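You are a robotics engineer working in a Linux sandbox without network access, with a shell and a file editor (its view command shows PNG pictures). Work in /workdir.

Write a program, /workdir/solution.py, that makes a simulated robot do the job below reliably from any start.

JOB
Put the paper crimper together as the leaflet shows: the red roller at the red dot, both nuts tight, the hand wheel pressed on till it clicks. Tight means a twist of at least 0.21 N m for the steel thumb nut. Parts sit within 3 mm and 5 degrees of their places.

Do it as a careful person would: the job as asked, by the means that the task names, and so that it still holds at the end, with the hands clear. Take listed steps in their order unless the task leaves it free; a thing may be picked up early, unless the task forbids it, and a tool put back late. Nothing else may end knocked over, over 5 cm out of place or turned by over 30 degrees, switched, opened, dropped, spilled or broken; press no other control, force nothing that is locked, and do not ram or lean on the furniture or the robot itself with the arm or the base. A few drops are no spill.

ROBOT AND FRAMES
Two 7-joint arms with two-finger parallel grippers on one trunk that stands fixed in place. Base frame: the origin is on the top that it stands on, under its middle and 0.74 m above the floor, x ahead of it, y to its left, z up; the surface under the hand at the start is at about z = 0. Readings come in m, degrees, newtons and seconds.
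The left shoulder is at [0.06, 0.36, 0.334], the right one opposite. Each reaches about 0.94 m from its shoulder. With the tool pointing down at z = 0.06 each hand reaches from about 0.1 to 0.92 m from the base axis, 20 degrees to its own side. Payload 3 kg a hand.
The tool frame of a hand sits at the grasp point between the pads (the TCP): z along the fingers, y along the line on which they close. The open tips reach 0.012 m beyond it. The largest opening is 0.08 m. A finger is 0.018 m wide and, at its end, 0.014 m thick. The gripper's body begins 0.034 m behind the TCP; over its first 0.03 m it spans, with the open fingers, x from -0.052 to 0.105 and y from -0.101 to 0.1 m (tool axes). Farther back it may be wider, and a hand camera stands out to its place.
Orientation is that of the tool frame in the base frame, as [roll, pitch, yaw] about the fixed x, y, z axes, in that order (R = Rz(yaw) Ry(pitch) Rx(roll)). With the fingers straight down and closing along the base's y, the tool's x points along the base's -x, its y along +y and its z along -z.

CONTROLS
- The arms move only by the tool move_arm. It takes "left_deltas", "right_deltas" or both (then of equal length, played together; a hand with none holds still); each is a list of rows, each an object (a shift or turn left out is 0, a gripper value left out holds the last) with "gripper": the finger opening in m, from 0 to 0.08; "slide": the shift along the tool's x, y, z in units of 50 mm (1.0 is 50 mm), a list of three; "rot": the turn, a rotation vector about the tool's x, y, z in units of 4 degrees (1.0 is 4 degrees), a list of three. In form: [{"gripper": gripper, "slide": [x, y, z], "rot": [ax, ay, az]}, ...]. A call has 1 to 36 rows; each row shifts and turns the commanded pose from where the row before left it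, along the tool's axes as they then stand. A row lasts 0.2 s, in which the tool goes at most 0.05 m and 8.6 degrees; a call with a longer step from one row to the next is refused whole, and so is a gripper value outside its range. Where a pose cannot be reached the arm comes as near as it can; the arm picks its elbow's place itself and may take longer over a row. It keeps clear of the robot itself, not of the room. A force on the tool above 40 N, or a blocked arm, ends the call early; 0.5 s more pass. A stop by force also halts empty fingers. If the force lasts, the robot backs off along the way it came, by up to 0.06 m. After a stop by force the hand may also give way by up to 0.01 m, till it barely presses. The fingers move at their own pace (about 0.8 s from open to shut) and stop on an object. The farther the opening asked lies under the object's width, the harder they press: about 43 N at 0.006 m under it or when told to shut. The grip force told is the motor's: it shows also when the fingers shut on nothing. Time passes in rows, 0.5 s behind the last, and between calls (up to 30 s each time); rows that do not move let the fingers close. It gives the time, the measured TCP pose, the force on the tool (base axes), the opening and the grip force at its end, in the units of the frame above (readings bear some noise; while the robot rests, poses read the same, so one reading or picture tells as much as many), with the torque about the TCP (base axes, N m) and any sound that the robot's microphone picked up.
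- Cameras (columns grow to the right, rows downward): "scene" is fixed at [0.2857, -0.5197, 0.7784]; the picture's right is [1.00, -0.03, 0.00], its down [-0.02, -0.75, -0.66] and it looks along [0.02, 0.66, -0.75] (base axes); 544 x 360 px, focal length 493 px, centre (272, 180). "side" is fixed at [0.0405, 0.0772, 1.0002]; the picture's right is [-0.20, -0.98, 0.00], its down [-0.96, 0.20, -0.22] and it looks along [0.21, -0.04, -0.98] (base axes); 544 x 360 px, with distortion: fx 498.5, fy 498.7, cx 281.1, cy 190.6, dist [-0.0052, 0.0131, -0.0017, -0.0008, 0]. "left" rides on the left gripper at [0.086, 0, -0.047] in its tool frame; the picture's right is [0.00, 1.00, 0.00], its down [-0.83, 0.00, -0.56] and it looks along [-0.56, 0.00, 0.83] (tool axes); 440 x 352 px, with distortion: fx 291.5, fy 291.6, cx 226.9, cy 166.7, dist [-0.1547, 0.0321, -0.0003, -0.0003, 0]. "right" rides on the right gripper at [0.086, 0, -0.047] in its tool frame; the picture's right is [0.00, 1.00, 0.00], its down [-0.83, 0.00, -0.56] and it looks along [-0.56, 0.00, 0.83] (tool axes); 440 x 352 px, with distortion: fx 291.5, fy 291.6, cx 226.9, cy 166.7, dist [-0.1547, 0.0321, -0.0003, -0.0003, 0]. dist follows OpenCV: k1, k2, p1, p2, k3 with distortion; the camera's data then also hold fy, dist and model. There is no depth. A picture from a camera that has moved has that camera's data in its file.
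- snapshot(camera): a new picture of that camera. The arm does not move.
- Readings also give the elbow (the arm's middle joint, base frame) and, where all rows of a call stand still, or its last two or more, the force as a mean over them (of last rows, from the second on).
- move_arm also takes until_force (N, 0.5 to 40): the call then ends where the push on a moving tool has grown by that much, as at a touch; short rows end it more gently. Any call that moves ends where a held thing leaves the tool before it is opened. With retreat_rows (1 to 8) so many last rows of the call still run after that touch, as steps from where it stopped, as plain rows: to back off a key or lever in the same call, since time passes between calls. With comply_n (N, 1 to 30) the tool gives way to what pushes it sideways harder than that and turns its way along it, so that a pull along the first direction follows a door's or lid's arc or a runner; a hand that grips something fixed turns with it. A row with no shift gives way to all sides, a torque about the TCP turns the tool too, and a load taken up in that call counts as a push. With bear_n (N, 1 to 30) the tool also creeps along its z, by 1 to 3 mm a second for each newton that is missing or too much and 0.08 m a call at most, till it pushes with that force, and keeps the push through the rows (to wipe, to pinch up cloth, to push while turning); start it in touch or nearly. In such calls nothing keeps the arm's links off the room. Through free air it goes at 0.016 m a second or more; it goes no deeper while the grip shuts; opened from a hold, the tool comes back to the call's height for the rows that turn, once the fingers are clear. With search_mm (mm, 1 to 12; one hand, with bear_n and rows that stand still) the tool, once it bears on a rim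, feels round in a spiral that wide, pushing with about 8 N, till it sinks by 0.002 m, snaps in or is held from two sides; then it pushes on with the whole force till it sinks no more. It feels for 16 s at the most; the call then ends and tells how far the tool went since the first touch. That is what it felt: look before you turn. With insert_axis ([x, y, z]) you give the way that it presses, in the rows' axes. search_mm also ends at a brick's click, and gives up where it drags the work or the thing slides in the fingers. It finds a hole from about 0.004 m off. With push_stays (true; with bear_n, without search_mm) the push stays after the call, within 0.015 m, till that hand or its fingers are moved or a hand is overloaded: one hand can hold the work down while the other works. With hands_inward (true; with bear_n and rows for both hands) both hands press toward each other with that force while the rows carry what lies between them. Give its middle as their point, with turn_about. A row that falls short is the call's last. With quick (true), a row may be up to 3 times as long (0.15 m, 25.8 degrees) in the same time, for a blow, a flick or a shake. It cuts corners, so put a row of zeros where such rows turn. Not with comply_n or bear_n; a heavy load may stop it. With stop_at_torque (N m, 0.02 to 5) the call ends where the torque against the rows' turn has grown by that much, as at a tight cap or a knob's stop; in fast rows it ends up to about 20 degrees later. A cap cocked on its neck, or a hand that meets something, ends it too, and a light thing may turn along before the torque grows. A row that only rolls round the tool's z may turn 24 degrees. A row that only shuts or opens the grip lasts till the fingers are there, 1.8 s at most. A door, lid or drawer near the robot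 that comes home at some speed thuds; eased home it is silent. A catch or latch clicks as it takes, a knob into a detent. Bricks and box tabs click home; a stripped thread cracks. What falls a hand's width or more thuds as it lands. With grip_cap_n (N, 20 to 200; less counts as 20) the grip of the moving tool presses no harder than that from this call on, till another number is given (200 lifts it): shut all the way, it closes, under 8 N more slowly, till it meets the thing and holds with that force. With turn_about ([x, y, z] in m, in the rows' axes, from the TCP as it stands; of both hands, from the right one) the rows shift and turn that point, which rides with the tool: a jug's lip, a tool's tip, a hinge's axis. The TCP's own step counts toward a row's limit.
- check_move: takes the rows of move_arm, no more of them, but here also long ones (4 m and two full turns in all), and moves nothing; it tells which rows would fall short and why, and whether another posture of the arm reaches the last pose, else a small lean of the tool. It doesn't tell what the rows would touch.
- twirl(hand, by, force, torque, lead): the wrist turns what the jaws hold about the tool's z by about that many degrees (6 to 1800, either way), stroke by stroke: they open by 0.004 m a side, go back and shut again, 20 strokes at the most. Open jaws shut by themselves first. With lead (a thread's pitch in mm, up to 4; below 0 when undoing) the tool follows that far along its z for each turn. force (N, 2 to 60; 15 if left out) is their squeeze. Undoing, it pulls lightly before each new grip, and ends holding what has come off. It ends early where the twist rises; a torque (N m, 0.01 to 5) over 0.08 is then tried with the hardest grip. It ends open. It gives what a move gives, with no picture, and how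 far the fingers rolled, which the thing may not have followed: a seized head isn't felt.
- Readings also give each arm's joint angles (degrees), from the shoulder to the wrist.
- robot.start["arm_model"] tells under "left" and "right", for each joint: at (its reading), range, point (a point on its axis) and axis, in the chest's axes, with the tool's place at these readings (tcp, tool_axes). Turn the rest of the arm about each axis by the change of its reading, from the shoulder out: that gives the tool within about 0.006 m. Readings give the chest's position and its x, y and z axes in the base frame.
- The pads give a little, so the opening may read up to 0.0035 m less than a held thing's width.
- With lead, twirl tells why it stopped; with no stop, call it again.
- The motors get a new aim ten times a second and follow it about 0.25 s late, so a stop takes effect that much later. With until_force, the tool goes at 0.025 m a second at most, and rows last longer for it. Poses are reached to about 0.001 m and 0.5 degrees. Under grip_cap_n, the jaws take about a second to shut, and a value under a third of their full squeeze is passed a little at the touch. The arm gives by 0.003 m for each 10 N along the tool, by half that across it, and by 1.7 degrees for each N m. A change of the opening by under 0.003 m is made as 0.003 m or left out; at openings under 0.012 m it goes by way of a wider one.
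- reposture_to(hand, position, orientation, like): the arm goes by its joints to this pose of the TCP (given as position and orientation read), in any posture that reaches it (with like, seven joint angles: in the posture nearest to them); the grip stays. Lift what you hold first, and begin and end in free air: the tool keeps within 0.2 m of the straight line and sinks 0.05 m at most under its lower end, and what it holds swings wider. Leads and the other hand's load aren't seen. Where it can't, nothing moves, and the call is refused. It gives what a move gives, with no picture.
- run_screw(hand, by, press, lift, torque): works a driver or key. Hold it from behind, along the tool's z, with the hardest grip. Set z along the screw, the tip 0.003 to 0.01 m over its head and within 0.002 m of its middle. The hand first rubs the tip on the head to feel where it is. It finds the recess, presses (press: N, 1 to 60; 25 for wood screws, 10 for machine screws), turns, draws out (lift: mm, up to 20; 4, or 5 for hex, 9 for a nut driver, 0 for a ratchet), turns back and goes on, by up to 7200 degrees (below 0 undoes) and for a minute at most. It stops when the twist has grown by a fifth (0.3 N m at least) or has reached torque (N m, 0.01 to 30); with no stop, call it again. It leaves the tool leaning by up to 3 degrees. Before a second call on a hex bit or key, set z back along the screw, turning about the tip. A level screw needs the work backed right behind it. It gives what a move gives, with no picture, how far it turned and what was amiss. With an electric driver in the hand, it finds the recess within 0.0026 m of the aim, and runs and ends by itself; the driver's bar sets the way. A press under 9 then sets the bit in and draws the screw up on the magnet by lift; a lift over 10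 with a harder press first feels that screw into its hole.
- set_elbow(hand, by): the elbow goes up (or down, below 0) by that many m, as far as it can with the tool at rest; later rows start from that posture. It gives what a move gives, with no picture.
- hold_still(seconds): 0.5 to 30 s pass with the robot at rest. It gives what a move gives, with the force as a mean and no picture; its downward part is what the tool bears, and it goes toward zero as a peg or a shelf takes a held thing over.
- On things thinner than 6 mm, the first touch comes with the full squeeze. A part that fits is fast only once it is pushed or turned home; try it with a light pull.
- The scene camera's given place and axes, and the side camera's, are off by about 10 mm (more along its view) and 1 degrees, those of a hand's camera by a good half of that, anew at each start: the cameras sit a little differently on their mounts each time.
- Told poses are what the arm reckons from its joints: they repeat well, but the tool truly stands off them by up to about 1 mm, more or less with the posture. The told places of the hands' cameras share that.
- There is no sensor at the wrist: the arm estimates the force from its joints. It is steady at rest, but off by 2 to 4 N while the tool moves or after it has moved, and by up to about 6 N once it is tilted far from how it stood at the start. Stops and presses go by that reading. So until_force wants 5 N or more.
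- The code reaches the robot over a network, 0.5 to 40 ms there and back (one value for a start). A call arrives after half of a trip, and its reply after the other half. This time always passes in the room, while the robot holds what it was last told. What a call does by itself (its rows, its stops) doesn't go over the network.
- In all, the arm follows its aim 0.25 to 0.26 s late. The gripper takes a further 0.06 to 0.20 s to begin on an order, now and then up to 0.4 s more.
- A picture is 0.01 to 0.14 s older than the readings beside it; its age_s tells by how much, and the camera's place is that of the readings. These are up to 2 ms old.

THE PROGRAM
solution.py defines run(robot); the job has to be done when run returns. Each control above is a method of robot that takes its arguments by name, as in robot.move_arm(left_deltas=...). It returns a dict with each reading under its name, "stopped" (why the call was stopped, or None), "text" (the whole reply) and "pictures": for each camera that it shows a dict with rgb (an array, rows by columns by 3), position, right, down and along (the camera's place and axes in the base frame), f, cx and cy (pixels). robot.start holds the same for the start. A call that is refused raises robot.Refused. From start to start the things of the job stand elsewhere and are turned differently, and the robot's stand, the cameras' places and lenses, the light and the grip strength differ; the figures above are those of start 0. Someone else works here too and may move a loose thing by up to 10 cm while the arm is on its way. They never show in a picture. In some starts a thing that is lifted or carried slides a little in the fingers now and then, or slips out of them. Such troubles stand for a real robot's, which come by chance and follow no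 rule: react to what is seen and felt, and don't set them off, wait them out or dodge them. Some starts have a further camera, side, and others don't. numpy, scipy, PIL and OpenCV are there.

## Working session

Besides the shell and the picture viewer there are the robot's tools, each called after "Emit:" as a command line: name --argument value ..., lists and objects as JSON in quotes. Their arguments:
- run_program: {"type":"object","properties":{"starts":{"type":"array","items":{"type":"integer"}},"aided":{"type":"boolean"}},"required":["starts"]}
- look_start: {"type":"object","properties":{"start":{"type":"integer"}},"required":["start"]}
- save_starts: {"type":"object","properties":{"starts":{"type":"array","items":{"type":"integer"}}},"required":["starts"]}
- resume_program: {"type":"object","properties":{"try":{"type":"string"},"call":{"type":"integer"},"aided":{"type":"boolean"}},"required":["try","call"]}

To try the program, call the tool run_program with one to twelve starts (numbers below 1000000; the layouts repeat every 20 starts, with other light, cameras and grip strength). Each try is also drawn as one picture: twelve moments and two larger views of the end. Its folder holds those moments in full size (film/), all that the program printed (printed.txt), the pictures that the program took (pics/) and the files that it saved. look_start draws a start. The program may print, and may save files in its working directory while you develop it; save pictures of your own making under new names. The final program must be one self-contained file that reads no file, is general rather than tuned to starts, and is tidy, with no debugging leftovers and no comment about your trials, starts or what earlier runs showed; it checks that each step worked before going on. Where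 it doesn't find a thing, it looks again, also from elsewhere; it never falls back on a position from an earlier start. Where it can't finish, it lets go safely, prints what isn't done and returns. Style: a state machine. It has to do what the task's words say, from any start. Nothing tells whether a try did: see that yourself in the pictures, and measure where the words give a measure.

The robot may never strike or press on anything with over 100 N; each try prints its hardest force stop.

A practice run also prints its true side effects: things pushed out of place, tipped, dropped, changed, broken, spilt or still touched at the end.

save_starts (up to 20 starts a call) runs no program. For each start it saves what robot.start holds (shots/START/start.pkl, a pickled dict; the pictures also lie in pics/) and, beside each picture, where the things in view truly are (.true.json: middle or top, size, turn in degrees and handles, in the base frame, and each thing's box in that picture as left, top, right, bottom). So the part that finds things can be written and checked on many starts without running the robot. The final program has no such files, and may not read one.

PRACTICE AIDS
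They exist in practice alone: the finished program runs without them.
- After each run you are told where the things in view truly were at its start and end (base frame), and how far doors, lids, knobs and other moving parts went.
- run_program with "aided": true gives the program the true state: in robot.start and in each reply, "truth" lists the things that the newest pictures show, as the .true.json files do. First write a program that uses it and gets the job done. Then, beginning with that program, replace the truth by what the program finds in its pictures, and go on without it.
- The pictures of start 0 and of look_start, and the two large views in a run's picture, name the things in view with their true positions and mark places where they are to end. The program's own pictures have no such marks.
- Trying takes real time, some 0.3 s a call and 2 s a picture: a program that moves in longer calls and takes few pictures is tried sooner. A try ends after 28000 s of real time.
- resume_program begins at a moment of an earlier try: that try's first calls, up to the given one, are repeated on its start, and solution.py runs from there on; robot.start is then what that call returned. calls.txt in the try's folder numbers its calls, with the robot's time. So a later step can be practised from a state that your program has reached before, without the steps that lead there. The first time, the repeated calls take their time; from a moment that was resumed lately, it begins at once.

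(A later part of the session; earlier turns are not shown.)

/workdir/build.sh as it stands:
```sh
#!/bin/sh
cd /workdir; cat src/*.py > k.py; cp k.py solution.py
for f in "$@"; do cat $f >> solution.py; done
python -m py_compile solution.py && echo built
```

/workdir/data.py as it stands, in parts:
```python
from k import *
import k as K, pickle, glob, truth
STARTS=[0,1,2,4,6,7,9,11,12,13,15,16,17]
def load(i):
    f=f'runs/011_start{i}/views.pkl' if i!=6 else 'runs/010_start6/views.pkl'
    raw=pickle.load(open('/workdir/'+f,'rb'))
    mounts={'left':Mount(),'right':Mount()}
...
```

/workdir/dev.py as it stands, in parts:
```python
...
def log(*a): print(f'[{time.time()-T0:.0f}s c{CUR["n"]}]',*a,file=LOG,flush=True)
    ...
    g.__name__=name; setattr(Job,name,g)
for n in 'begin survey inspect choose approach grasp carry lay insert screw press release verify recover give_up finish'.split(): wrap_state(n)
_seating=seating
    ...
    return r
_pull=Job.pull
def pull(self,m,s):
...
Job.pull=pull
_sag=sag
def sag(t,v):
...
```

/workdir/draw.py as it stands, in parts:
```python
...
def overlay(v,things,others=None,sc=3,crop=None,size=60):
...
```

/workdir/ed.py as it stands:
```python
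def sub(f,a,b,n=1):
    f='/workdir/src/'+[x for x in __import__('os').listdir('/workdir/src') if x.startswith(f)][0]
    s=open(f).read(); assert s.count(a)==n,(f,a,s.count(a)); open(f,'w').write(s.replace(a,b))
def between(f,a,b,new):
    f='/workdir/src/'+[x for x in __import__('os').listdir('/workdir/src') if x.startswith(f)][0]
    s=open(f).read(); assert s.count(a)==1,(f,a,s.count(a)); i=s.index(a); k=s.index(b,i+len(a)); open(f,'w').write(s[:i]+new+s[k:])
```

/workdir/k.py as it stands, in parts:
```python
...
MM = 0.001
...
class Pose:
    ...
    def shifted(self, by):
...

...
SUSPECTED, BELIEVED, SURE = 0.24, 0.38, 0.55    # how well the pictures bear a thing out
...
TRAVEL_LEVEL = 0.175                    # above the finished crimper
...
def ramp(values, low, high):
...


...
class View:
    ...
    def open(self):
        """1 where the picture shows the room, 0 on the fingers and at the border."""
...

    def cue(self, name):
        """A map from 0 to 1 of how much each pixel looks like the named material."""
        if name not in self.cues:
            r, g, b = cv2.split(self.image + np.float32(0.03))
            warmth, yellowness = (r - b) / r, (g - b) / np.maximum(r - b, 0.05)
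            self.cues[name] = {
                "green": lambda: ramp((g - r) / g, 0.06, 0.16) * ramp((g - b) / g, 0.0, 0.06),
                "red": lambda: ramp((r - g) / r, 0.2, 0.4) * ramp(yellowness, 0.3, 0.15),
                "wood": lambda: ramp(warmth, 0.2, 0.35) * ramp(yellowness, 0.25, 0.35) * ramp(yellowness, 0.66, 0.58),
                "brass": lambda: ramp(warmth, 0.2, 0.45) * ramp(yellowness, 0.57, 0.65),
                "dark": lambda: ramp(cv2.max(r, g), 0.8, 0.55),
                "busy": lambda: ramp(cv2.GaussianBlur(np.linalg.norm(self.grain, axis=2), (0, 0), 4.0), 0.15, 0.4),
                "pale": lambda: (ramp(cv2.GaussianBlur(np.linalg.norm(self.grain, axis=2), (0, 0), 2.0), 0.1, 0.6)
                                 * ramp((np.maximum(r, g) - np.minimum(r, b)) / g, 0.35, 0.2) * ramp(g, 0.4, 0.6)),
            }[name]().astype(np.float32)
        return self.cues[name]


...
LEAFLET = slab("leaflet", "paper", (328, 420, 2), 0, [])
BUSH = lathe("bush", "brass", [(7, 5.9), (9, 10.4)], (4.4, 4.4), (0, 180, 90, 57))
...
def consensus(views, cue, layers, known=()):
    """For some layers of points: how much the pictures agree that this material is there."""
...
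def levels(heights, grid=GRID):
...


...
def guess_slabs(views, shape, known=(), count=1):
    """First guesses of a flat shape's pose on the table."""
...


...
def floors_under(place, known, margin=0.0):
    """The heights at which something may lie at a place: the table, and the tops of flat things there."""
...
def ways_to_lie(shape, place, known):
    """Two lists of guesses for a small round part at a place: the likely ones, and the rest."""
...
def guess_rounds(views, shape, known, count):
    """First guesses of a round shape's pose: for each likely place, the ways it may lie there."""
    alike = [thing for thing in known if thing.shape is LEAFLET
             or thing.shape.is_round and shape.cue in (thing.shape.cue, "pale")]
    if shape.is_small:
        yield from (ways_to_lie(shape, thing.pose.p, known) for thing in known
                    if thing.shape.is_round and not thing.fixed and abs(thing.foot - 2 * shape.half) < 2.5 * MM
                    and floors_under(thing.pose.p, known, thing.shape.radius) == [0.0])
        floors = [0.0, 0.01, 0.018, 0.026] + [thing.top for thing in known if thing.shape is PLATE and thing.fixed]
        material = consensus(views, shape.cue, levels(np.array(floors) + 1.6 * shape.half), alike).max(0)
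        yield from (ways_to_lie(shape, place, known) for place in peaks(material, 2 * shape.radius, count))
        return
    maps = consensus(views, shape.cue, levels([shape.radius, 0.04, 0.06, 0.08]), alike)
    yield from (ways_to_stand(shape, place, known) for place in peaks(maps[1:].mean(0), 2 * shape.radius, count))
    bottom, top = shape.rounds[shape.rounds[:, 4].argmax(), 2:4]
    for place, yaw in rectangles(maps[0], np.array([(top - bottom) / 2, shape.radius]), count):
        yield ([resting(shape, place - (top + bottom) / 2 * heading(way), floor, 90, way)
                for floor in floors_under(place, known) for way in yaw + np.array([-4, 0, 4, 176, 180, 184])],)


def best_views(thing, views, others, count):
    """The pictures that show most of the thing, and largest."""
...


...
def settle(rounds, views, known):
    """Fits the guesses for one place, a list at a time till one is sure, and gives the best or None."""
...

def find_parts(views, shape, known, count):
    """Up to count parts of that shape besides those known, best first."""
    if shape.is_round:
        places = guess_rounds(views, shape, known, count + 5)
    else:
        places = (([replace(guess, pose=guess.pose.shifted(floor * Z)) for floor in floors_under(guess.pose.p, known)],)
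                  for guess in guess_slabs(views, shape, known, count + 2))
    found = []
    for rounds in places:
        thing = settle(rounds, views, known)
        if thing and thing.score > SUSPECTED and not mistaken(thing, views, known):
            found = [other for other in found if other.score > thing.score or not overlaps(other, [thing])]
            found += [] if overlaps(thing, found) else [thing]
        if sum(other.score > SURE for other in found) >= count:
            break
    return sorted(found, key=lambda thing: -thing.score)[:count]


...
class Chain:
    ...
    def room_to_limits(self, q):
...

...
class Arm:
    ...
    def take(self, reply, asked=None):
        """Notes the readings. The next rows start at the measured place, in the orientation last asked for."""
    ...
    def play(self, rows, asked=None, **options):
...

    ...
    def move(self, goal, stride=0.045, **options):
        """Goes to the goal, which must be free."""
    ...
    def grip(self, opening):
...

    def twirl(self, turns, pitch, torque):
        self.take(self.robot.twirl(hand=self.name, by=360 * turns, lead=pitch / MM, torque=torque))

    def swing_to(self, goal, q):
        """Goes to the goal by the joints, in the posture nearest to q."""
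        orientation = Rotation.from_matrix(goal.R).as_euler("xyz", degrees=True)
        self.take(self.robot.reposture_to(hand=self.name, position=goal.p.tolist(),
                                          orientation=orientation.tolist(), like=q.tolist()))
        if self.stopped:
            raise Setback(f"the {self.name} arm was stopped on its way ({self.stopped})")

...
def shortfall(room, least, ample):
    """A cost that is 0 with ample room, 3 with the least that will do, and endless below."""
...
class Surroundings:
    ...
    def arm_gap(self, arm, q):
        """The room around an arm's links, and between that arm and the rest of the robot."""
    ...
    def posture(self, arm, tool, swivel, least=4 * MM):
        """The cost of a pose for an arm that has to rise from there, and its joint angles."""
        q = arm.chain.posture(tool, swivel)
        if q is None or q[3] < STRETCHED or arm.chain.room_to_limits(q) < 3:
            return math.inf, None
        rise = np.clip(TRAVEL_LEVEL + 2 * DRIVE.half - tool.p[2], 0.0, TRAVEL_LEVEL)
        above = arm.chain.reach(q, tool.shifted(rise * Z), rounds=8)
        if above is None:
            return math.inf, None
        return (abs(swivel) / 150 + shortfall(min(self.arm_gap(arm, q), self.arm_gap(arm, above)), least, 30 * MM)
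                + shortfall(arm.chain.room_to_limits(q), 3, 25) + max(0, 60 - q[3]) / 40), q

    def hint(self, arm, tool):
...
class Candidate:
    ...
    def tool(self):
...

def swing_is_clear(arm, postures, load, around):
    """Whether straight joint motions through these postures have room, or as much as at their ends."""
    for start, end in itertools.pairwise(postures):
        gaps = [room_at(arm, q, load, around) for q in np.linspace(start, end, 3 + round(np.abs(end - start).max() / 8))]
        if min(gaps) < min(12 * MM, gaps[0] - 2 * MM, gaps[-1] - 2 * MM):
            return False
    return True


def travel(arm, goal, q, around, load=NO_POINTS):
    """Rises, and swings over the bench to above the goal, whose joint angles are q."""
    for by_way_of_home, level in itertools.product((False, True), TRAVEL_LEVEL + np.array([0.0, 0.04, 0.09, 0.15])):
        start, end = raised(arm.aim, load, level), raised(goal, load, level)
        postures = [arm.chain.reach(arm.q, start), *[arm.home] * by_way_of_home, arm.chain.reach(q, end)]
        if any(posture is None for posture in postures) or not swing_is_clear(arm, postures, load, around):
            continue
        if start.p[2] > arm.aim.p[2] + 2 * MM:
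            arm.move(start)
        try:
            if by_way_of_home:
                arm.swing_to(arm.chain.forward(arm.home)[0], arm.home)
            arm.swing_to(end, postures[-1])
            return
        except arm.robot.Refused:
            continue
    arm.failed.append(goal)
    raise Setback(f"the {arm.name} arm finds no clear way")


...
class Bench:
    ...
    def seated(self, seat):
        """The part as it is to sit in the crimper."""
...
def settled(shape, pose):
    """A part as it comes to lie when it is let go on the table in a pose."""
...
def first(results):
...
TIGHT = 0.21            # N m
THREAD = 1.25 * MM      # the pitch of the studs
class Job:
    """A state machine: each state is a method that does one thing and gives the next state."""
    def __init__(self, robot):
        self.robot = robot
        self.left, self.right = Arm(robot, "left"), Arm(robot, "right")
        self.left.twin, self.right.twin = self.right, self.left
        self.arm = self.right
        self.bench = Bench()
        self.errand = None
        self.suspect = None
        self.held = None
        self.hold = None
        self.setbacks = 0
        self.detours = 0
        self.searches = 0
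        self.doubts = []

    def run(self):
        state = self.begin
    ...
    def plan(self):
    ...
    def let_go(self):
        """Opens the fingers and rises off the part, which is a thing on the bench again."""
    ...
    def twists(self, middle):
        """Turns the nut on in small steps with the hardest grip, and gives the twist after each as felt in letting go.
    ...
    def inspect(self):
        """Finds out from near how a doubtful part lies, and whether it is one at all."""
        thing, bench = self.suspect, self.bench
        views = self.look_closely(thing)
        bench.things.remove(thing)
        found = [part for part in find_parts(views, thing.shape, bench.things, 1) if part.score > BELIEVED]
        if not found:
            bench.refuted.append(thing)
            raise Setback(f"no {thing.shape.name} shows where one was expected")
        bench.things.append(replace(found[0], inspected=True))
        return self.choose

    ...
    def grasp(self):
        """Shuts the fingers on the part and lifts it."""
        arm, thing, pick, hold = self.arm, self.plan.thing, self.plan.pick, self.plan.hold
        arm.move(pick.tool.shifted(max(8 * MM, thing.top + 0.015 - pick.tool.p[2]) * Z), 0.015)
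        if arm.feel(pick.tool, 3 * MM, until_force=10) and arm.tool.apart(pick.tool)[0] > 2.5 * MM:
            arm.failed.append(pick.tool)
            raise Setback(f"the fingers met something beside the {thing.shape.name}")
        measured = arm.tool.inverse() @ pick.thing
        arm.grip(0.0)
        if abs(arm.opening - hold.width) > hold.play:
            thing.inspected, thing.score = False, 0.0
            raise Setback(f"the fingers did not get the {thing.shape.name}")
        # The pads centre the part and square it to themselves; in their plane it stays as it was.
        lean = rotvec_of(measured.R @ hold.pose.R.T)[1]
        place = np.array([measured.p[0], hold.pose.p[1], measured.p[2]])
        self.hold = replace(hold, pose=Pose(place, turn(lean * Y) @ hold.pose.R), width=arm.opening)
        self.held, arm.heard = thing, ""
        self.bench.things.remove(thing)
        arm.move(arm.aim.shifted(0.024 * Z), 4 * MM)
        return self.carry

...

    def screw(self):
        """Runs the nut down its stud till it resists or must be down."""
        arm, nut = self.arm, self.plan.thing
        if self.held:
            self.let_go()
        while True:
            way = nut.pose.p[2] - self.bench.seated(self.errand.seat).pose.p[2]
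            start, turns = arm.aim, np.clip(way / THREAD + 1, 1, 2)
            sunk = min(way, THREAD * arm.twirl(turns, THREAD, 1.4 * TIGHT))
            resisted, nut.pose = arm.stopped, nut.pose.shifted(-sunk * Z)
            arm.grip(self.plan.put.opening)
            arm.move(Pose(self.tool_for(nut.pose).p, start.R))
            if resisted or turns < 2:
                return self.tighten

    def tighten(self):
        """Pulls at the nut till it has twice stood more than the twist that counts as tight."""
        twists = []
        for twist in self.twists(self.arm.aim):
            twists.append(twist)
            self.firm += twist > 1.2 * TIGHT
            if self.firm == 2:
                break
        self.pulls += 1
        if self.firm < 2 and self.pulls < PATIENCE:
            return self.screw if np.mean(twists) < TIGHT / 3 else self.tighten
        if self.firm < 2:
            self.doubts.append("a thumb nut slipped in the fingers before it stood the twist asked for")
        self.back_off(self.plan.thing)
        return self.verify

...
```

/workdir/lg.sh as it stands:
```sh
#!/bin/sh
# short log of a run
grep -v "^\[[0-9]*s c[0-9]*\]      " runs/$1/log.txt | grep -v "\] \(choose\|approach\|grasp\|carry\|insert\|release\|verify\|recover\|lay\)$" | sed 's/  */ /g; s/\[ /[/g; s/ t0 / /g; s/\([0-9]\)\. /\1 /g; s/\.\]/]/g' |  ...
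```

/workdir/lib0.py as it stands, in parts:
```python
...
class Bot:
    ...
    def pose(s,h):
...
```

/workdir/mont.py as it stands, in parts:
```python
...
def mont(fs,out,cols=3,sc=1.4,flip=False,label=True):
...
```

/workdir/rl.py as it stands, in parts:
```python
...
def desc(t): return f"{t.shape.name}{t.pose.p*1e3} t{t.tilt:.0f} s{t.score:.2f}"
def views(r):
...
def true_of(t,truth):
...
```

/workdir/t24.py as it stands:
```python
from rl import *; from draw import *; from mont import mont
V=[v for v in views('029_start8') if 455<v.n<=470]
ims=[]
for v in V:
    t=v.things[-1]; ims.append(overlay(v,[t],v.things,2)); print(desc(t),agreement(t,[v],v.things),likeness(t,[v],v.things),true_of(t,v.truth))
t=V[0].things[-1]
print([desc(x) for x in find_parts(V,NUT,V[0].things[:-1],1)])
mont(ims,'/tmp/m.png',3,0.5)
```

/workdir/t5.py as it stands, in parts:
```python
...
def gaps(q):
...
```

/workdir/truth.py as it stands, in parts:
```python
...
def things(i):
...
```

View /tmp/m.png

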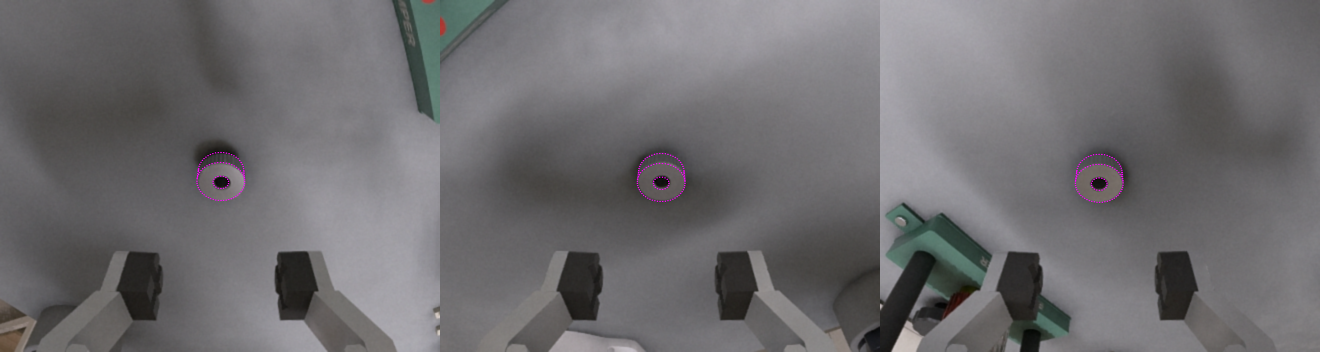

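```bash
cd /workdir && export OMP_NUM_THREADS=1 OPENBLAS_NUM_THREADS=1 && python - <<'E'
from ed import *
sub('10','''                "pale": lambda: (ramp(cv2.GaussianBlur(np.linalg.norm(self.grain, axis=2), (0, 0), 2.0), 0.1, 0.6)
                                 * ramp((np.maximum(r, g) - np.minimum(r, b)) / g, 0.35, 0.2) * ramp(g, 0.4, 0.6)),
''','''                "grey": lambda: ramp((np.maximum(r, g) - np.minimum(r, b)) / g, 0.35, 0.2) * ramp(g, 0.4, 0.6),
                "grey edges": lambda: self.cue("grey") * ramp(self.edginess(2.0), 0.1, 0.6),
''')
sub('10','ramp(cv2.GaussianBlur(np.linalg.norm(self.grain, axis=2), (0, 0), 4.0), 0.15, 0.4)','ramp(self.edginess(4.0), 0.15, 0.4)')
sub('10','''    def cue(self, name):''','''    def edginess(self, spread):
        return cv2.GaussianBlur(np.linalg.norm(self.grain, axis=2), (0, 0), spread)

    def cue(self, name):''')
sub('15','"pale"','"grey"',3)
sub('25','''    alike = [thing for thing in known if thing.shape is LEAFLET
             or thing.shape.is_round and shape.cue in (thing.shape.cue, "pale")]
''','''    cue = "grey edges" if shape.cue == "grey" else shape.cue
    alike = [thing for thing in known if thing.shape is LEAFLET
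             or thing.shape.is_round and shape.cue in (thing.shape.cue, "grey")]
''')
sub('25','material = consensus(views, shape.cue, levels(np.array(floors)','material = consensus(views, cue, levels(np.array(floors)')
sub('25','maps = consensus(views, shape.cue,','maps = consensus(views, cue,')
between('25','def find_parts(','        thing = settle(rounds, views, known)','''def find_parts(views, shape, known, count, hunches=()):
    """Up to count parts of that shape besides those known, best first. Hunches are parts as they may lie."""
    expected = [([hunch], *(ways_to_lie(shape, hunch.pose.p, known) if shape.is_small else ())) for hunch in hunches]
    if shape.is_round:
        places = guess_rounds(views, shape, known, count + 5)
    else:
        places = (([replace(guess, pose=guess.pose.shifted(floor * Z)) for floor in floors_under(guess.pose.p, known)],)
                  for guess in guess_slabs(views, shape, known, count + 2))
    found = []
    for rounds in itertools.chain(expected, places):
''')
sub('80','''        found = [part for part in find_parts(views, thing.shape, bench.things, 1) if part.score > BELIEVED]
''','''        found = [part for part in find_parts(views, thing.shape, bench.things, 1, [thing]) if part.score > BELIEVED]
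''')
sub('80','''        thing.inspected, thing.score = False, 0.0
        self.suspect = thing
''','''        thing.inspected, thing.score = False, 0.0
        if thing.foot < 5 * MM:
            thing.pose = settled(thing.shape, thing.pose).pose
        self.suspect = thing
''')
between('45','    def twirl(self','    def swing_to(self','''    def twirl(self, turns, pitch, torque, opening):
        """Screws on what is between the jaws, then opens them and rolls the wrist back to where it was.

        Gives the turns made, and whether something stopped them.
        """
        wrist = self.q[6]
        reply = self.robot.twirl(hand=self.name, by=360 * turns, lead=pitch / MM, torque=torque)
        self.take(reply)
        self.grip(opening)
        roll = (wrist - self.q[6]) * np.sign(self.chain.axes[6] @ self.chain.tool.axis)
        count = 1 + int(abs(roll) / 15)
        self.play([{"rot": [0.0, 0.0, roll / count / 4]}] * count)
        return abs(reply.get("fingers rolled", 0.0)) / 360, bool(reply.get("stopped"))

''')
between('80','    def screw(self):','    def tighten(self):','''    def screw(self):
        """Runs the nut down its stud till it resists or must be down."""
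        arm, nut = self.arm, self.plan.thing
        if self.held:
            self.let_go()
            self.firm = self.pulls = 0
        start, way = arm.aim, (nut.pose.p - self.bench.seated(self.errand.seat).pose.p)[2]
        turns, stopped = arm.twirl(2.0 if way > THREAD else 1.0, THREAD, 1.4 * TIGHT, self.plan.put.opening)
        nut.pose = nut.pose.shifted(-np.clip(way, 0.0, turns * THREAD) * Z)
        arm.move(Pose(nut.pose.p - start.R @ self.hold.pose.p, start.R))
        return self.tighten if stopped or way < THREAD else self.screw

''')
sub('80','''        self.searches = 0
        self.doubts''','''        self.searches = 0
        self.pulls = 0
        self.firm = 0
        self.doubts''')
sub('50','''        return (abs(swivel) / 150 + shortfall(min(self.arm_gap(arm, q), self.arm_gap(arm, above)), least, 30 * MM)
                + shortfall(arm.chain.room_to_limits(q), 3, 25) + max(0, 60 - q[3]) / 40), q
''','''        strain = abs(swivel) / 150 + max(0, 60 - q[3]) / 40 + max(0, abs(q[6] - arm.chain.middle[6]) - 100) / 80
        return (strain + shortfall(min(self.arm_gap(arm, q), self.arm_gap(arm, above)), least, 30 * MM)
                + shortfall(arm.chain.room_to_limits(q), 3, 25)), q
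''')
sub('60','''def swing_is_clear(arm, postures, load, around):
    """Whether straight joint motions through these postures have room, or as much as at their ends."""''','''def swing_is_clear(arm, postures, load, around, room):
    """Whether straight joint motions through these postures have that room, or as much as at their ends."""''')
sub('60','min(12 * MM, gaps[0]','min(room, gaps[0]')
sub('60','''    for by_way_of_home, level in itertools.product((False, True), TRAVEL_LEVEL + np.array([0.0, 0.04, 0.09, 0.15])):
''','''    heights = TRAVEL_LEVEL + np.array([0.0, 0.04, 0.09, 0.15, 0.22])
    for room, by_way_of_home, level in itertools.product((12 * MM, 5 * MM), (False, True), heights):
''')
sub('60','not swing_is_clear(arm, postures, load, around):','not swing_is_clear(arm, postures, load, around, room):')
s=open('dev.py').read()
a=s.index('_pull=Job.pull'); b=s.index('_sag=sag')
s=s[:a]+"_tw=Job.twists\ndef twists(self,m):\n    for r in _tw(self,m): log('  twist %.2f'%r); yield r\nJob.twists=twists\n"+s[b:]
s=s.replace('insert screw press','insert screw tighten press')
open('dev.py','w').write(s)
E
./build.sh && timeout 200 python t24.py; cat t6.py
```

```text
built
nut[255.5 114.8   9.2] t0 s0.00 0.4451980068858498 0.4451980068858498 {'name': 'steel thumb nut', 'centre': [0.255, 0.115, 0.009], 'size': [0.028, 0.028, 0.018], 'yaw': -66.0, 'tilt': 0, 'foot_top_z': [0.0, 0.018]}
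nut[255.5 114.8   9.2] t0 s0.00 0.40721681740552423 0.40721681740552423 {'name': 'steel thumb nut', 'centre': [0.255, 0.115, 0.009], 'size': [0.028, 0.028, 0.018], 'yaw': -66.0, 'tilt': 0, 'foot_top_z': [0.0, 0.018]}
nut[255.5 114.8   9.2] t0 s0.00 0.533961248170101 0.533961248170101 {'name': 'steel thumb nut', 'centre': [0.255, 0.115, 0.009], 'size': [0.028, 0.028, 0.018], 'yaw': -66.0, 'tilt': 0, 'foot_top_z': [0.0, 0.018]}
[]
from data import *
import time,sys
np.set_printoptions(precision=0,suppress=True,linewidth=200)
cal=pickle.load(open('cal.pkl','rb')); N={'base':BASE,'plate':PLATE,'parts block':BLOCK}
SH={'brass bush':BUSH,'steel thumb nut':NUT,'hand wheel':WHEEL,'spacer sleeve':SLEEVE,'drive roller':DRIVE,'idle roller':IDLER,'paper crimper leaflet':LEAFLET,'bearing plate':PLATE}
for i in map(int,sys.argv[1:]):
    vs,m,tr=load(i); sv=[v for v in vs if v.tag=='survey']; t0=time.time()
    for h in m: m[h].correct(cal[i,h][0])
    T=[Thing(N[n],Pose(p,R)) for n,p,R in cal[i,'right'][1] if n!='plate']
    T.append(find_leaflet(sv,T[0],T)); wall=find_wall(sv,T)
    for shape,n in KIT.items():
        T+=find_parts(sv,shape,T,n)
    cl=find_clutter(sv,T)
    lf=[x for x in tr if x['name']=='paper crimper leaflet'][0]
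    s=f"{i} t{time.time()-t0:.0f} wall {wall*1e3:.0f} dot {find_dot(sv,T[0],T)} {bearing(T[0].pose.R[:,0]):.0f} cl {len(cl)} lyaw {bearing(T[3].pose.R[:,0])-90-lf['yaw']:.1f}|"
    used=[]
    for t in T[3:]:
        c=[x for x in tr if SH.get(x['name']) is t.shape]; x=min(c,key=lambda x:np.linalg.norm(x['centre']-t.pose.p)); e=(t.pose.p-x['centre'])*1e3; used.append(x)
        bad=np.abs(e).max()>(5 if t.shape is LEAFLET else 2.2) or abs(t.tilt-x['tilt'])>2 and t.shape is not LEAFLET
        s+=f" {t.shape.name[:2]}{t.score*100:.0f}"+(f" !!{t.pose.p*1e3} e{e} t{t.tilt:.0f}/{x['tilt']}" if bad else '')
    s+=' MISSING '+str([(x['name'],x['centre']) for x in tr if x['name'] in SH and x not in used])
    print(s.replace(' MISSING []',''),flush=True)
    pickle.dump(([(t.shape.name,t.pose.p,t.pose.R) for t in T],wall,cl),open(f'v/found{i}.pkl','wb'))
```

```bash
cd /workdir && export OMP_NUM_THREADS=1 OPENBLAS_NUM_THREADS=1 && (timeout 500 python t6.py 0 1 2 4 6 7 9 > /tmp/a.txt 2>&1 & timeout 500 python t6.py 11 12 13 15 16 17 > /tmp/b.txt 2>&1; wait); cat /tmp/a.txt /tmp/b.txt | cut -c1-330; ./build.sh dev.py
```

```text
0 t16 wall 532 dot -1 90 cl 883 lyaw 0.0| le0 pl79 re64 sl86 sl81 ha57 id50 bu76 bu75 bu73 bu73 nu74 nu63
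1 t25 wall 583 dot -1 90 cl 812 lyaw -0.5| le0 pl62 re62 sl75 sl74 ha55 id50 bu73 bu73 bu71 bu60 nu68 nu46
2 t18 wall 533 dot -1 90 cl 526 lyaw 0.0| le0 pl63 re67 sl78 sl77 ha54 id56 bu75 bu75 bu74 bu66 nu64 nu63
4 t23 wall 534 dot -1 90 cl 498 lyaw 0.0| le0 pl68 re64 sl87 sl82 ha55 id49 bu76 bu75 bu75 bu70 nu66 nu61
6 t15 wall 533 dot -1 90 cl 793 lyaw -0.5| le0 pl74 re66 sl87 sl83 ha56 id46 bu74 bu74 bu72 bu66 nu69 nu61
7 t13 wall 533 dot -1 90 cl 452 lyaw -0.5| le0 pl67 re51 sl82 sl80 ha58 id48 bu71 bu69 bu68 bu66 nu64 nu60
9 t20 wall 632 dot -1 90 cl 1077 lyaw 0.0| le0 pl70 re45 sl84 sl75 ha50 id54 bu75 bu73 bu71 bu36 nu67 nu64
11 t19 wall 533 dot -1 90 cl 453 lyaw -0.5| le0 pl64 re56 sl81 sl77 ha55 id53 bu73 bu71 bu64 bu46 nu68 nu57
12 t16 wall 531 dot -1 90 cl 519 lyaw 0.0| le0 pl76 re68 sl86 sl81 ha57 id52 bu73 bu73 bu73 bu49 nu67 nu65
13 t22 wall 582 dot -1 90 cl 859 lyaw 0.0| le0 pl76 re63 sl84 sl83 ha55 id50 bu72 bu68 bu63 bu61 nu68 nu53
15 t25 wall 581 dot -1 90 cl 943 lyaw 0.0| le0 pl66 re57 sl79 sl76 ha58 id54 bu76 bu70 bu69 bu49 nu64 nu55
16 t19 wall 583 dot -1 90 cl 1050 lyaw -0.5| le0 pl73 re71 sl88 sl80 ha55 id51 bu77 bu75 bu69 bu57 nu66 nu54
17 t16 wall 532 dot -1 90 cl 498 lyaw 0.0| le0 pl74 re67 sl87 sl84 ha55 id51 bu77 bu73 bu64 bu46 nu71 nu66
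built
```

Emit:
run_program --starts '[9,11,12,15]' --aided true

```text
start 9: the program ran to its end; ended at 918 s after 621 calls; force stops 0; side effects: none; picture: runs/031_start9/film.png
truly, at the start (base frame, m): brass bush middle [0.286, 0.323, 0.008], turned 129.0 degrees; brass bush middle [0.457, 0.019, 0.01], turned -60.0 degrees; spacer sleeve middle [0.417, 0.411, 0.066], turned -67.0 degrees; idle roller middle [0.491, 0.267, 0.055], turned -7.0 degrees; brass bush middle [0.407, 0.181, 0.026], turned 15.0 degrees; brass bush middle [0.3, -0.096, 0.018], turned -56.0 degrees; spacer sleeve middle [0.477, -0.079, 0.066], turned -88.0 degrees; drive roller middle [0.512, 0.091, 0.015], turned -11.0 degrees; bearing plate middle [0.284, -0.028, 0.005], turned 115.0 degrees; steel thumb nut middle [0.285, 0.253, 0.009], turned -106.0 degrees; steel thumb nut middle [0.412, 0.047, 0.009], turned 73.0 degrees; hand wheel middle [0.482, 0.137, 0.014], turned -147.0 degrees; paper crimper leaflet middle [0.639, 0.175, 0.133], turned -90.0 degrees; parts block middle [0.4, 0.371, 0.022], turned -67.0 degrees; parts block middle [0.444, -0.05, 0.022], turned -88.0 degrees; brass thumb nut middle [0.508, -0.23, 0.009], turned 90.0 degrees
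truly, at the end (base frame, m): brass bush middle [0.408, 0.16, 0.109], turned 68.0 degrees; brass bush middle [0.457, 0.019, 0.01], turned -60.0 degrees; spacer sleeve middle [0.408, 0.241, 0.058], turned -87.0 degrees; idle roller middle [0.408, 0.191, 0.062], turned 63.0 degrees; brass bush middle [0.408, 0.16, 0.019], turned 36.0 degrees; brass bush middle [0.408, 0.191, 0.019], turned 21.0 degrees; spacer sleeve middle [0.408, 0.109, 0.058], turned -38.0 degrees; drive roller middle [0.408, 0.16, 0.069], turned -35.0 degrees; bearing plate middle [0.408, 0.176, 0.103], turned 90.0 degrees; steel thumb nut middle [0.285, 0.253, 0.009], turned -106.0 degrees; steel thumb nut middle [0.412, 0.047, 0.009], turned 73.0 degrees; hand wheel middle [0.482, 0.138, 0.014], turned -148.0 degrees
lower bush: in place
lower bush: in place
solution.py:2040: UserWarning: Gimbal lock detected. Setting third angle to zero since it is not possible to uniquely determine all angles.
  travel(self.arm, put.tool, put.q, self.bench.around(), self.hold.pose.place(self.held_now().shape.skin))
red roller: in place
idle roller: in place
sleeve: in place
sleeve: in place
plate: in place
approach: the bush is no longer where it was
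inspect: no bush shows where one was expected
upper bush: in place
choose: no bush is found
choose: no bush is found
choose: no bush is found
choose: no bush is found
choose: no bush is found
choose: no bush is found
choose: no bush is found
choose: no bush is found
choose: no bush is found
Not done: upper bush, thumb nut, thumb nut, hand wheel.

start 11: the program ran to its end; ended at 1018 s after 471 calls; force stops 0; side effects: none; picture: runs/031_start11/film.png
truly, at the start (base frame, m): brass bush middle [0.224, -0.009, 0.009], turned -123.0 degrees; brass bush middle [0.325, 0.34, 0.008], turned -160.0 degrees; spacer sleeve middle [0.461, 0.317, 0.066], turned -92.0 degrees; idle roller middle [0.556, 0.252, 0.055], turned -160.0 degrees; brass bush middle [0.261, -0.102, 0.008], turned 80.0 degrees; brass bush middle [0.35, -0.146, 0.008], turned 112.0 degrees; spacer sleeve middle [0.472, -0.165, 0.066], turned -107.0 degrees; drive roller middle [0.504, 0.074, 0.062], turned 81.0 degrees; bearing plate middle [0.352, 0.44, 0.005], turned 168.0 degrees; steel thumb nut middle [0.311, 0.08, 0.009], turned 88.0 degrees; steel thumb nut middle [0.224, 0.014, 0.009], turned -115.0 degrees; hand wheel middle [0.493, 0.16, 0.014], turned 177.0 degrees; parts block middle [0.429, 0.287, 0.022], turned -92.0 degrees; paper crimper leaflet middle [0.637, -0.008, 0.133], turned -90.0 degrees; parts block middle [0.451, -0.126, 0.022], turned -107.0 degrees; brass thumb nut middle [0.508, -0.33, 0.009], turned 90.0 degrees
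truly, at the end (base frame, m): brass bush middle [0.408, 0.091, 0.109], turned -85.0 degrees; brass bush middle [0.407, 0.091, 0.019], turned -43.0 degrees; spacer sleeve middle [0.408, 0.141, 0.058], turned -62.0 degrees; idle roller middle [0.407, 0.091, 0.062], turned -90.0 degrees; brass bush middle [0.408, 0.06, 0.019], turned 150.0 degrees; brass bush middle [0.408, 0.06, 0.109], turned 151.0 degrees; spacer sleeve middle [0.407, 0.009, 0.058], turned -57.0 degrees; drive roller middle [0.408, 0.06, 0.069], turned 80.0 degrees; bearing plate middle [0.408, 0.075, 0.103], turned 90.0 degrees; steel thumb nut middle [0.408, 0.009, 0.117], turned 61.0 degrees; steel thumb nut middle [0.408, 0.141, 0.117], turned -140.0 degrees; hand wheel middle [0.408, 0.06, 0.133], turned -45.0 degrees
lower bush: in place
lower bush: in place
red roller: in place
idle roller: in place
sleeve: in place
sleeve: in place
approach: the plate is no longer where it was
carry: the left arm was stopped on its way (stopped (left hand): the held thing left the tool; the commanded pose is now the measured one)
plate: in place
upper bush: in place
grasp: the right hand did not arrive (stopped in row 7 (right hand): the held thing left the tool; the commanded pose is now the measured one)
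upper bush: in place
thumb nut: in place
thumb nut: in place
hand wheel: in place
The crimper is put together.

start 12: the program ran to its end; ended at 949 s after 417 calls; force stops 0; side effects: none; picture: runs/031_start12/film.png
truly, at the start (base frame, m): brass bush middle [0.36, 0.277, 0.008], turned 10.0 degrees; brass bush middle [0.283, 0.295, 0.008], turned -128.0 degrees; spacer sleeve middle [0.481, 0.358, 0.066], turned -81.0 degrees; idle roller middle [0.314, 0.119, 0.055], turned -112.0 degrees; brass bush middle [0.387, -0.202, 0.009], turned 3.0 degrees; brass bush middle [0.31, -0.108, 0.008], turned -100.0 degrees; spacer sleeve middle [0.486, -0.196, 0.066], turned -81.0 degrees; drive roller middle [0.496, -0.049, 0.062], turned -118.0 degrees; bearing plate middle [0.198, 0.031, 0.005], turned -103.0 degrees; steel thumb nut middle [0.317, 0.172, 0.009], turned -74.0 degrees; steel thumb nut middle [0.323, -0.178, 0.009], turned 8.0 degrees; hand wheel middle [0.484, 0.158, 0.014], turned -157.0 degrees; paper crimper leaflet middle [0.645, -0.001, 0.133], turned -89.0 degrees; parts block middle [0.455, 0.322, 0.022], turned -81.0 degrees; parts block middle [0.451, -0.171, 0.022], turned -81.0 degrees; brass thumb nut middle [0.508, -0.33, 0.009], turned 90.0 degrees
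truly, at the end (base frame, m): brass bush middle [0.408, 0.091, 0.019], turned 130.0 degrees; brass bush middle [0.409, 0.06, 0.109], turned -110.0 degrees; spacer sleeve middle [0.409, 0.141, 0.058], turned 109.0 degrees; idle roller middle [0.409, 0.09, 0.062], turned -41.0 degrees; brass bush middle [0.409, 0.09, 0.109], turned 19.0 degrees; brass bush middle [0.408, 0.06, 0.019], turned 11.0 degrees; spacer sleeve middle [0.408, 0.009, 0.058], turned -30.0 degrees; drive roller middle [0.409, 0.06, 0.069], turned -119.0 degrees; bearing plate middle [0.408, 0.075, 0.103], turned -90.0 degrees; steel thumb nut middle [0.408, 0.141, 0.117], turned -104.0 degrees; steel thumb nut middle [0.408, 0.009, 0.117], turned -20.0 degrees; hand wheel middle [0.409, 0.06, 0.133], turned -17.0 degrees
lower bush: in place
lower bush: in place
red roller: in place
idle roller: in place
sleeve: in place
sleeve: in place
plate: in place
upper bush: in place
upper bush: in place
thumb nut: in place
thumb nut: in place
hand wheel: in place
The crimper is put together.

start 15: the program ran to its end; ended at 1339 s after 711 calls; force stops 0; side effects: none; picture: runs/031_start15/film.png
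truly, at the start (base frame, m): brass bush middle [0.183, 0.08, 0.008], turned -61.0 degrees; brass bush middle [0.494, 0.243, 0.008], turned 102.0 degrees; spacer sleeve middle [0.377, 0.362, 0.066], turned -77.0 degrees; idle roller middle [0.391, 0.302, 0.061], turned -77.0 degrees; brass bush middle [0.335, -0.071, 0.008], turned -28.0 degrees; brass bush middle [0.276, 0.008, 0.018], turned 41.0 degrees; spacer sleeve middle [0.468, -0.085, 0.066], turned -87.0 degrees; drive roller middle [0.569, -0.033, 0.015], turned -87.0 degrees; bearing plate middle [0.226, 0.013, 0.005], turned -18.0 degrees; steel thumb nut middle [0.204, 0.225, 0.009], turned 3.0 degrees; steel thumb nut middle [0.48, 0.064, 0.009], turned -16.0 degrees; hand wheel middle [0.478, 0.158, 0.014], turned -75.0 degrees; parts block middle [0.354, 0.325, 0.022], turned -77.0 degrees; paper crimper leaflet middle [0.638, 0.248, 0.133], turned -93.0 degrees; parts block middle [0.436, -0.056, 0.022], turned -87.0 degrees
truly, at the end (base frame, m): brass bush middle [0.409, 0.141, 0.109], turned 2.0 degrees; brass bush middle [0.409, 0.11, 0.109], turned 143.0 degrees; spacer sleeve middle [0.408, 0.191, 0.058], turned -67.0 degrees; idle roller middle [0.409, 0.14, 0.062], turned -7.0 degrees; brass bush middle [0.408, 0.141, 0.019], turned -134.0 degrees; brass bush middle [0.408, 0.109, 0.019], turned 119.0 degrees; spacer sleeve middle [0.408, 0.059, 0.058], turned -37.0 degrees; drive roller middle [0.408, 0.11, 0.069], turned -19.0 degrees; bearing plate middle [0.408, 0.125, 0.103], turned -90.0 degrees; steel thumb nut middle [0.408, 0.191, 0.117], turned -14.0 degrees; steel thumb nut middle [0.408, 0.059, 0.117], turned -97.0 degrees; hand wheel middle [0.408, 0.11, 0.133], turned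 115.0 degrees
lower bush: in place
lower bush: in place
grasp: the fingers met something beside the red roller
red roller: in place
idle roller: in place
sleeve: in place
sleeve: in place
plate: in place
carry: the right hand did not arrive (stopped in row 3 (right hand): the held thing left the tool; the commanded pose is now the measured one)
upper bush: in place
carry: the right hand did not arrive (it fell short)
upper bush: in place
grasp: the right hand did not arrive (stopped in row 6 (right hand): the held thing left the tool; the commanded pose is now the measured one)
thumb nut: in place
thumb nut: in place
hand wheel: in place
The crimper is put together.
```

```bash
cd /workdir; cat > tw.sh <<'E'
#!/bin/sh
for r in "$@"; do echo -n "$r: "; grep -E "twist [-0-9]|twirl|\] tighten|crack" runs/$r/log.txt | sed -E 's/^\[[0-9]*s c[0-9]*\] *//; s/twirl . .*\}(.*)/T\1/; s/the twist at the wrist rose to the torque asked for/STOP/; s/twist //; s/tighten/|/; s/ +/ /g' | cut -c1-40 | tr '\n' ' '; echo; done
E
chmod +x tw.sh; ./tw.sh 031_start11 031_start12 031_start15; ./lg.sh 031_start9 200 | grep -v "seating\|true seat\|over seat\| err \|twist" | head -50
```

```text
031_start11: T 720.0 T 720.0 T 720.0 T STOP 32.0 | 0.10 0.20 0.29 0.28 T 720.0 T 720.0 T 720.0 T STOP 106.0 | 0.33 0.39 
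031_start12: T 720.0 T 720.0 T 720.0 T 360.0 | 0.43 0.48 T 720.0 T 720.0 T 720.0 T 360.0 | 0.40 0.20 0.14 -0.05 0.34 
031_start15: T 720.0 T 720.0 T 720.0 T STOP 46.0 | 0.24 0.16 0.03 0.27 0.24 0.11 0.05 0.25 0.27 T 720.0 T 720.0 T 720.0 T STOP 12.0 | 0.24 0.26 0.16 0.06 0.28 
[0s c0] begin
[81s c34] walls [742.6 633 ] dot True base [408 174.7 9 ] 90.1 plate[283.7 -28.3 5 ] s0.71; red roller[511.8 90.3 15 ] t90 s0.44; sleeve[476.7 -80.3 66 ] s0.85; sleeve[416.8 411.6 66 ] s0.74; hand whe
[85s c34] PLAN 3s right bush[407.4 180.6 26 ] s0.75 -> ('lower bush', -15.5) cost 2.9 hold [0 0 14] | yaw50 pit-0 o35 c0.4 | yaw70 pit-0 o35 c1.4
[101s c51] sag 0.0 [-0.5 0.6 -0 ]
[112s c55] PLAN 8s right bush[299.7 -96.2 18 ] s0.71 -> ('lower bush', 15.5) cost 4.2 hold [0 0 14] | yaw-0 pit-0 o35 c0.5 | yaw60 pit-0 o35 c2.5
[127s c75] PLAN 3s right red roller[511.8 90.3 15 ] t90 s0.44 -> table[255 145 15] t90 cost 3.4 hold [0 7 18] | yaw-10 pit-10 o80 c2.0 | yaw-0 pit-10 o80 c0.4
[127s c75] inspect
[135s c90] walls [742.6 633 ] dot True base [408 174.7 9 ] 90.1 plate[283.7 -28.3 5 ] s0.71; sleeve[476.7 -80.3 66 ] s0.85; sleeve[416.8 411.6 66 ] s0.74; hand wheel[481.8 137 13.5] s0.49; idle roller
[137s c90] PLAN 2s right red roller[512.3 90.1 15 ] t90 s0.42 -> table[255 145 15] t90 cost 3.4 hold [-0 7 18] | yaw-11 pit-10 o80 c2.0 | yaw0 pit-10 o80 c0.4
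[147s c108] inspect
[155s c123] walls [742.6 633 ] dot True base [408 174.7 9 ] 90.1 plate[283.7 -28.3 5 ] s0.71; sleeve[476.7 -80.3 66 ] s0.85; sleeve[416.8 411.6 66 ] s0.74; hand wheel[481.8 137 13.5] s0.49; idle rolle
[156s c123] PLAN 1s right red roller[253.7 144.5 15.1] t90 s0.46 -> ('red roller', -15.5) cost 5.2 hold [-19 0 3] | yaw-90 pit-0 o44 c1.1 | yaw-170 pit-90 o38 c2.9
[164s c136] REFUSED reposture_to it found no way there; nothing moved
[165s c138] REFUSED reposture_to it found no way there; nothing moved
[165s c140] REFUSED reposture_to it found no way there; nothing moved
[178s c160] PLAN 1s right idle roller[491.7 266.6 55 ] s0.53 -> ('idle roller', 15.5) cost 0.2 hold [0 0 49] | yaw-0 pit-0 o22 c0.0 | yaw70 pit-0 o22 c0.0
[191s c179] PLAN 1s right sleeve[476.7 -80.3 66 ] s0.85 -> ('sleeve', -66) cost 1.7 hold [0 0 39] | yaw-0 pit-0 o32 c0.0 | yaw50 pit-0 o32 c1.3
[206s c199] PLAN 3s right sleeve[416.8 411.6 66 ] s0.74 -> ('sleeve', 66) cost 2.6 hold [9.1 0 37.7] | yaw80 pit16 o32 c1.0 | yaw60 pit16 o32 c1.2
[220s c219] PLAN 1s right plate[283.7 -28.3 5 ] s0.71 -> ('plate', 0) cost 0.3 hold [0 0 8.5] | yaw115 pit-0 o54 c0.3 | yaw90 pit-0 o54 c0.0
[233s c237] sag 3.0 [-0.4 1.2 -3.6]
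[241s c240] PLAN 7s right bush[285.7 323 8 ] s0.69 -> ('upper bush', -15.5) cost 3.5 hold [0 0 14] | yaw10 pit-0 o35 c1.8 | yaw40 pit-0 o35 c0.4
[243s c242] REFUSED reposture_to it found no way there; nothing moved
[245s c249] GONE bush[285.7 323 8 ] s0.69 ([0.231, 0.325, 0.008], 0)
[245s c249] SETBACK the bush is no longer where it was
[246s c251] survey
[269s c285] walls [742.6 633 ] dot True base [408 174.7 9 ] 90.1 hand wheel[482 136.9 13.5] s0.49; nut[412.6 45.8 9 ] s0.68; nut[284.5 252.9 9 ] s0.64; bush[230.5 325.1 8 ] s0.74; bush[455.1 17.6 8 ] 
[280s c285] PLAN 10s left bush[455.1 17.6 8 ] s0.34 -> ('upper bush', -15.5) cost 2.7 hold [0 0 14] | yaw-90 pit-0 o35 c0.8 | yaw-140 pit-0 o35 c0.7
[280s c285] inspect
[289s c299] SETBACK no bush shows where one was expected
[290s c301] survey
[312s c335] walls [742.6 633 ] dot True base [408 174.7 9 ] 90.1 hand wheel[482 137.1 13.5] s0.49; nut[412.5 45.8 9 ] s0.68; nut[284.2 252.8 9 ] s0.64; bush[229.8 325.5 8 ] s0.74
[317s c335] PLAN 5s right bush[229.8 325.5 8 ] s0.74 -> ('upper bush', -15.5) cost 8.8 hold [-5.4 0 13.5] | yaw-30 pit-32 o35 c3.7 | yaw-90 pit-32 o35 c3.0
[332s c354] SETBACK no bush is found
[333s c356] survey
[359s c389] walls [742.6 633 ] dot True base [408 174.7 9 ] 90.1 hand wheel[482 136.9 13.5] s0.49; nut[412.5 45.9 9 ] s0.68; nut[284.8 252.7 9 ] s0.64
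[359s c389] SETBACK no bush is found
[359s c389] survey
[382s c422] walls [742.6 633 ] dot True base [408 174.7 9 ] 90.1 hand wheel[482.1 136.9 13.5] s0.49; nut[412.7 45.8 9 ] s0.68; nut[284.5 252.7 9 ] s0.64
[382s c422] SETBACK no bush is found
[382s c422] survey
[407s c455] walls [742.6 633 ] dot True base [408 174.7 9 ] 90.1 hand wheel[481.9 137.2 13.5] s0.49; nut[412.6 45.9 9 ] s0.68; nut[284.4 252.9 9 ] s0.64
[407s c455] SETBACK no bush is found
[407s c455] survey
[429s c488] walls [742.6 633 ] dot True base [408 174.7 9 ] 90.1 hand wheel[482.2 136.8 13.5] s0.49; nut[412.5 45.9 9 ] s0.68; nut[284.6 252.8 9 ] s0.64
[429s c488] SETBACK no bush is found
[429s c488] survey
[454s c521] walls [742.6 633 ] dot True base [408 174.7 9 ] 90.1 hand wheel[482.2 136.9 13.5] s0.49; nut[412.6 45.7 9 ] s0.68; nut[284.6 252.8 9 ] s0.64
[454s c521] SETBACK no bush is found
[454s c521] survey
[476s c554] walls [742.6 633 ] dot True base [408 174.7 9 ] 90.1 hand wheel[482 137.1 13.5] s0.49; nut[412.6 45.9 9 ] s0.68; nut[284.4 252.9 9 ] s0.64
```

```bash
cd /workdir && export OMP_NUM_THREADS=1 OPENBLAS_NUM_THREADS=1 && cat > t24.py <<'E'
from rl import *; from draw import *; from mont import mont
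A=views('031_start9'); V=[v for v in A if 285<v.n<=299]
ims=[]; t=V[0].things[-1]; x=true_of(t,V[0].truth); print(desc(t),x)
K=V[0].things[:-1]
for v in V: ims.append(overlay(v,[t],v.things,4,t.pose.p,40))
S=[v for v in A if v.tag=='begin']
for v in best_views(t,S,K,5): ims.append(overlay(v,[],v.things,8,t.pose.p,20))
print([desc(x) for x in find_parts(V,BUSH,K,1,[t])])
mont(ims,'/tmp/m.png',4,1)
E
timeout 200 python t24.py
```

```text
bush[455.1  17.6   8. ] t0 s0.00 {'name': 'brass bush', 'centre': [0.457, 0.019, 0.01], 'size': [0.021, 0.021, 0.016], 'yaw': -60.0, 'tilt': 90, 'foot_top_z': [-0.005, 0.025]}
['bush[457.1  18.5  10.4] t90 s0.30']
```

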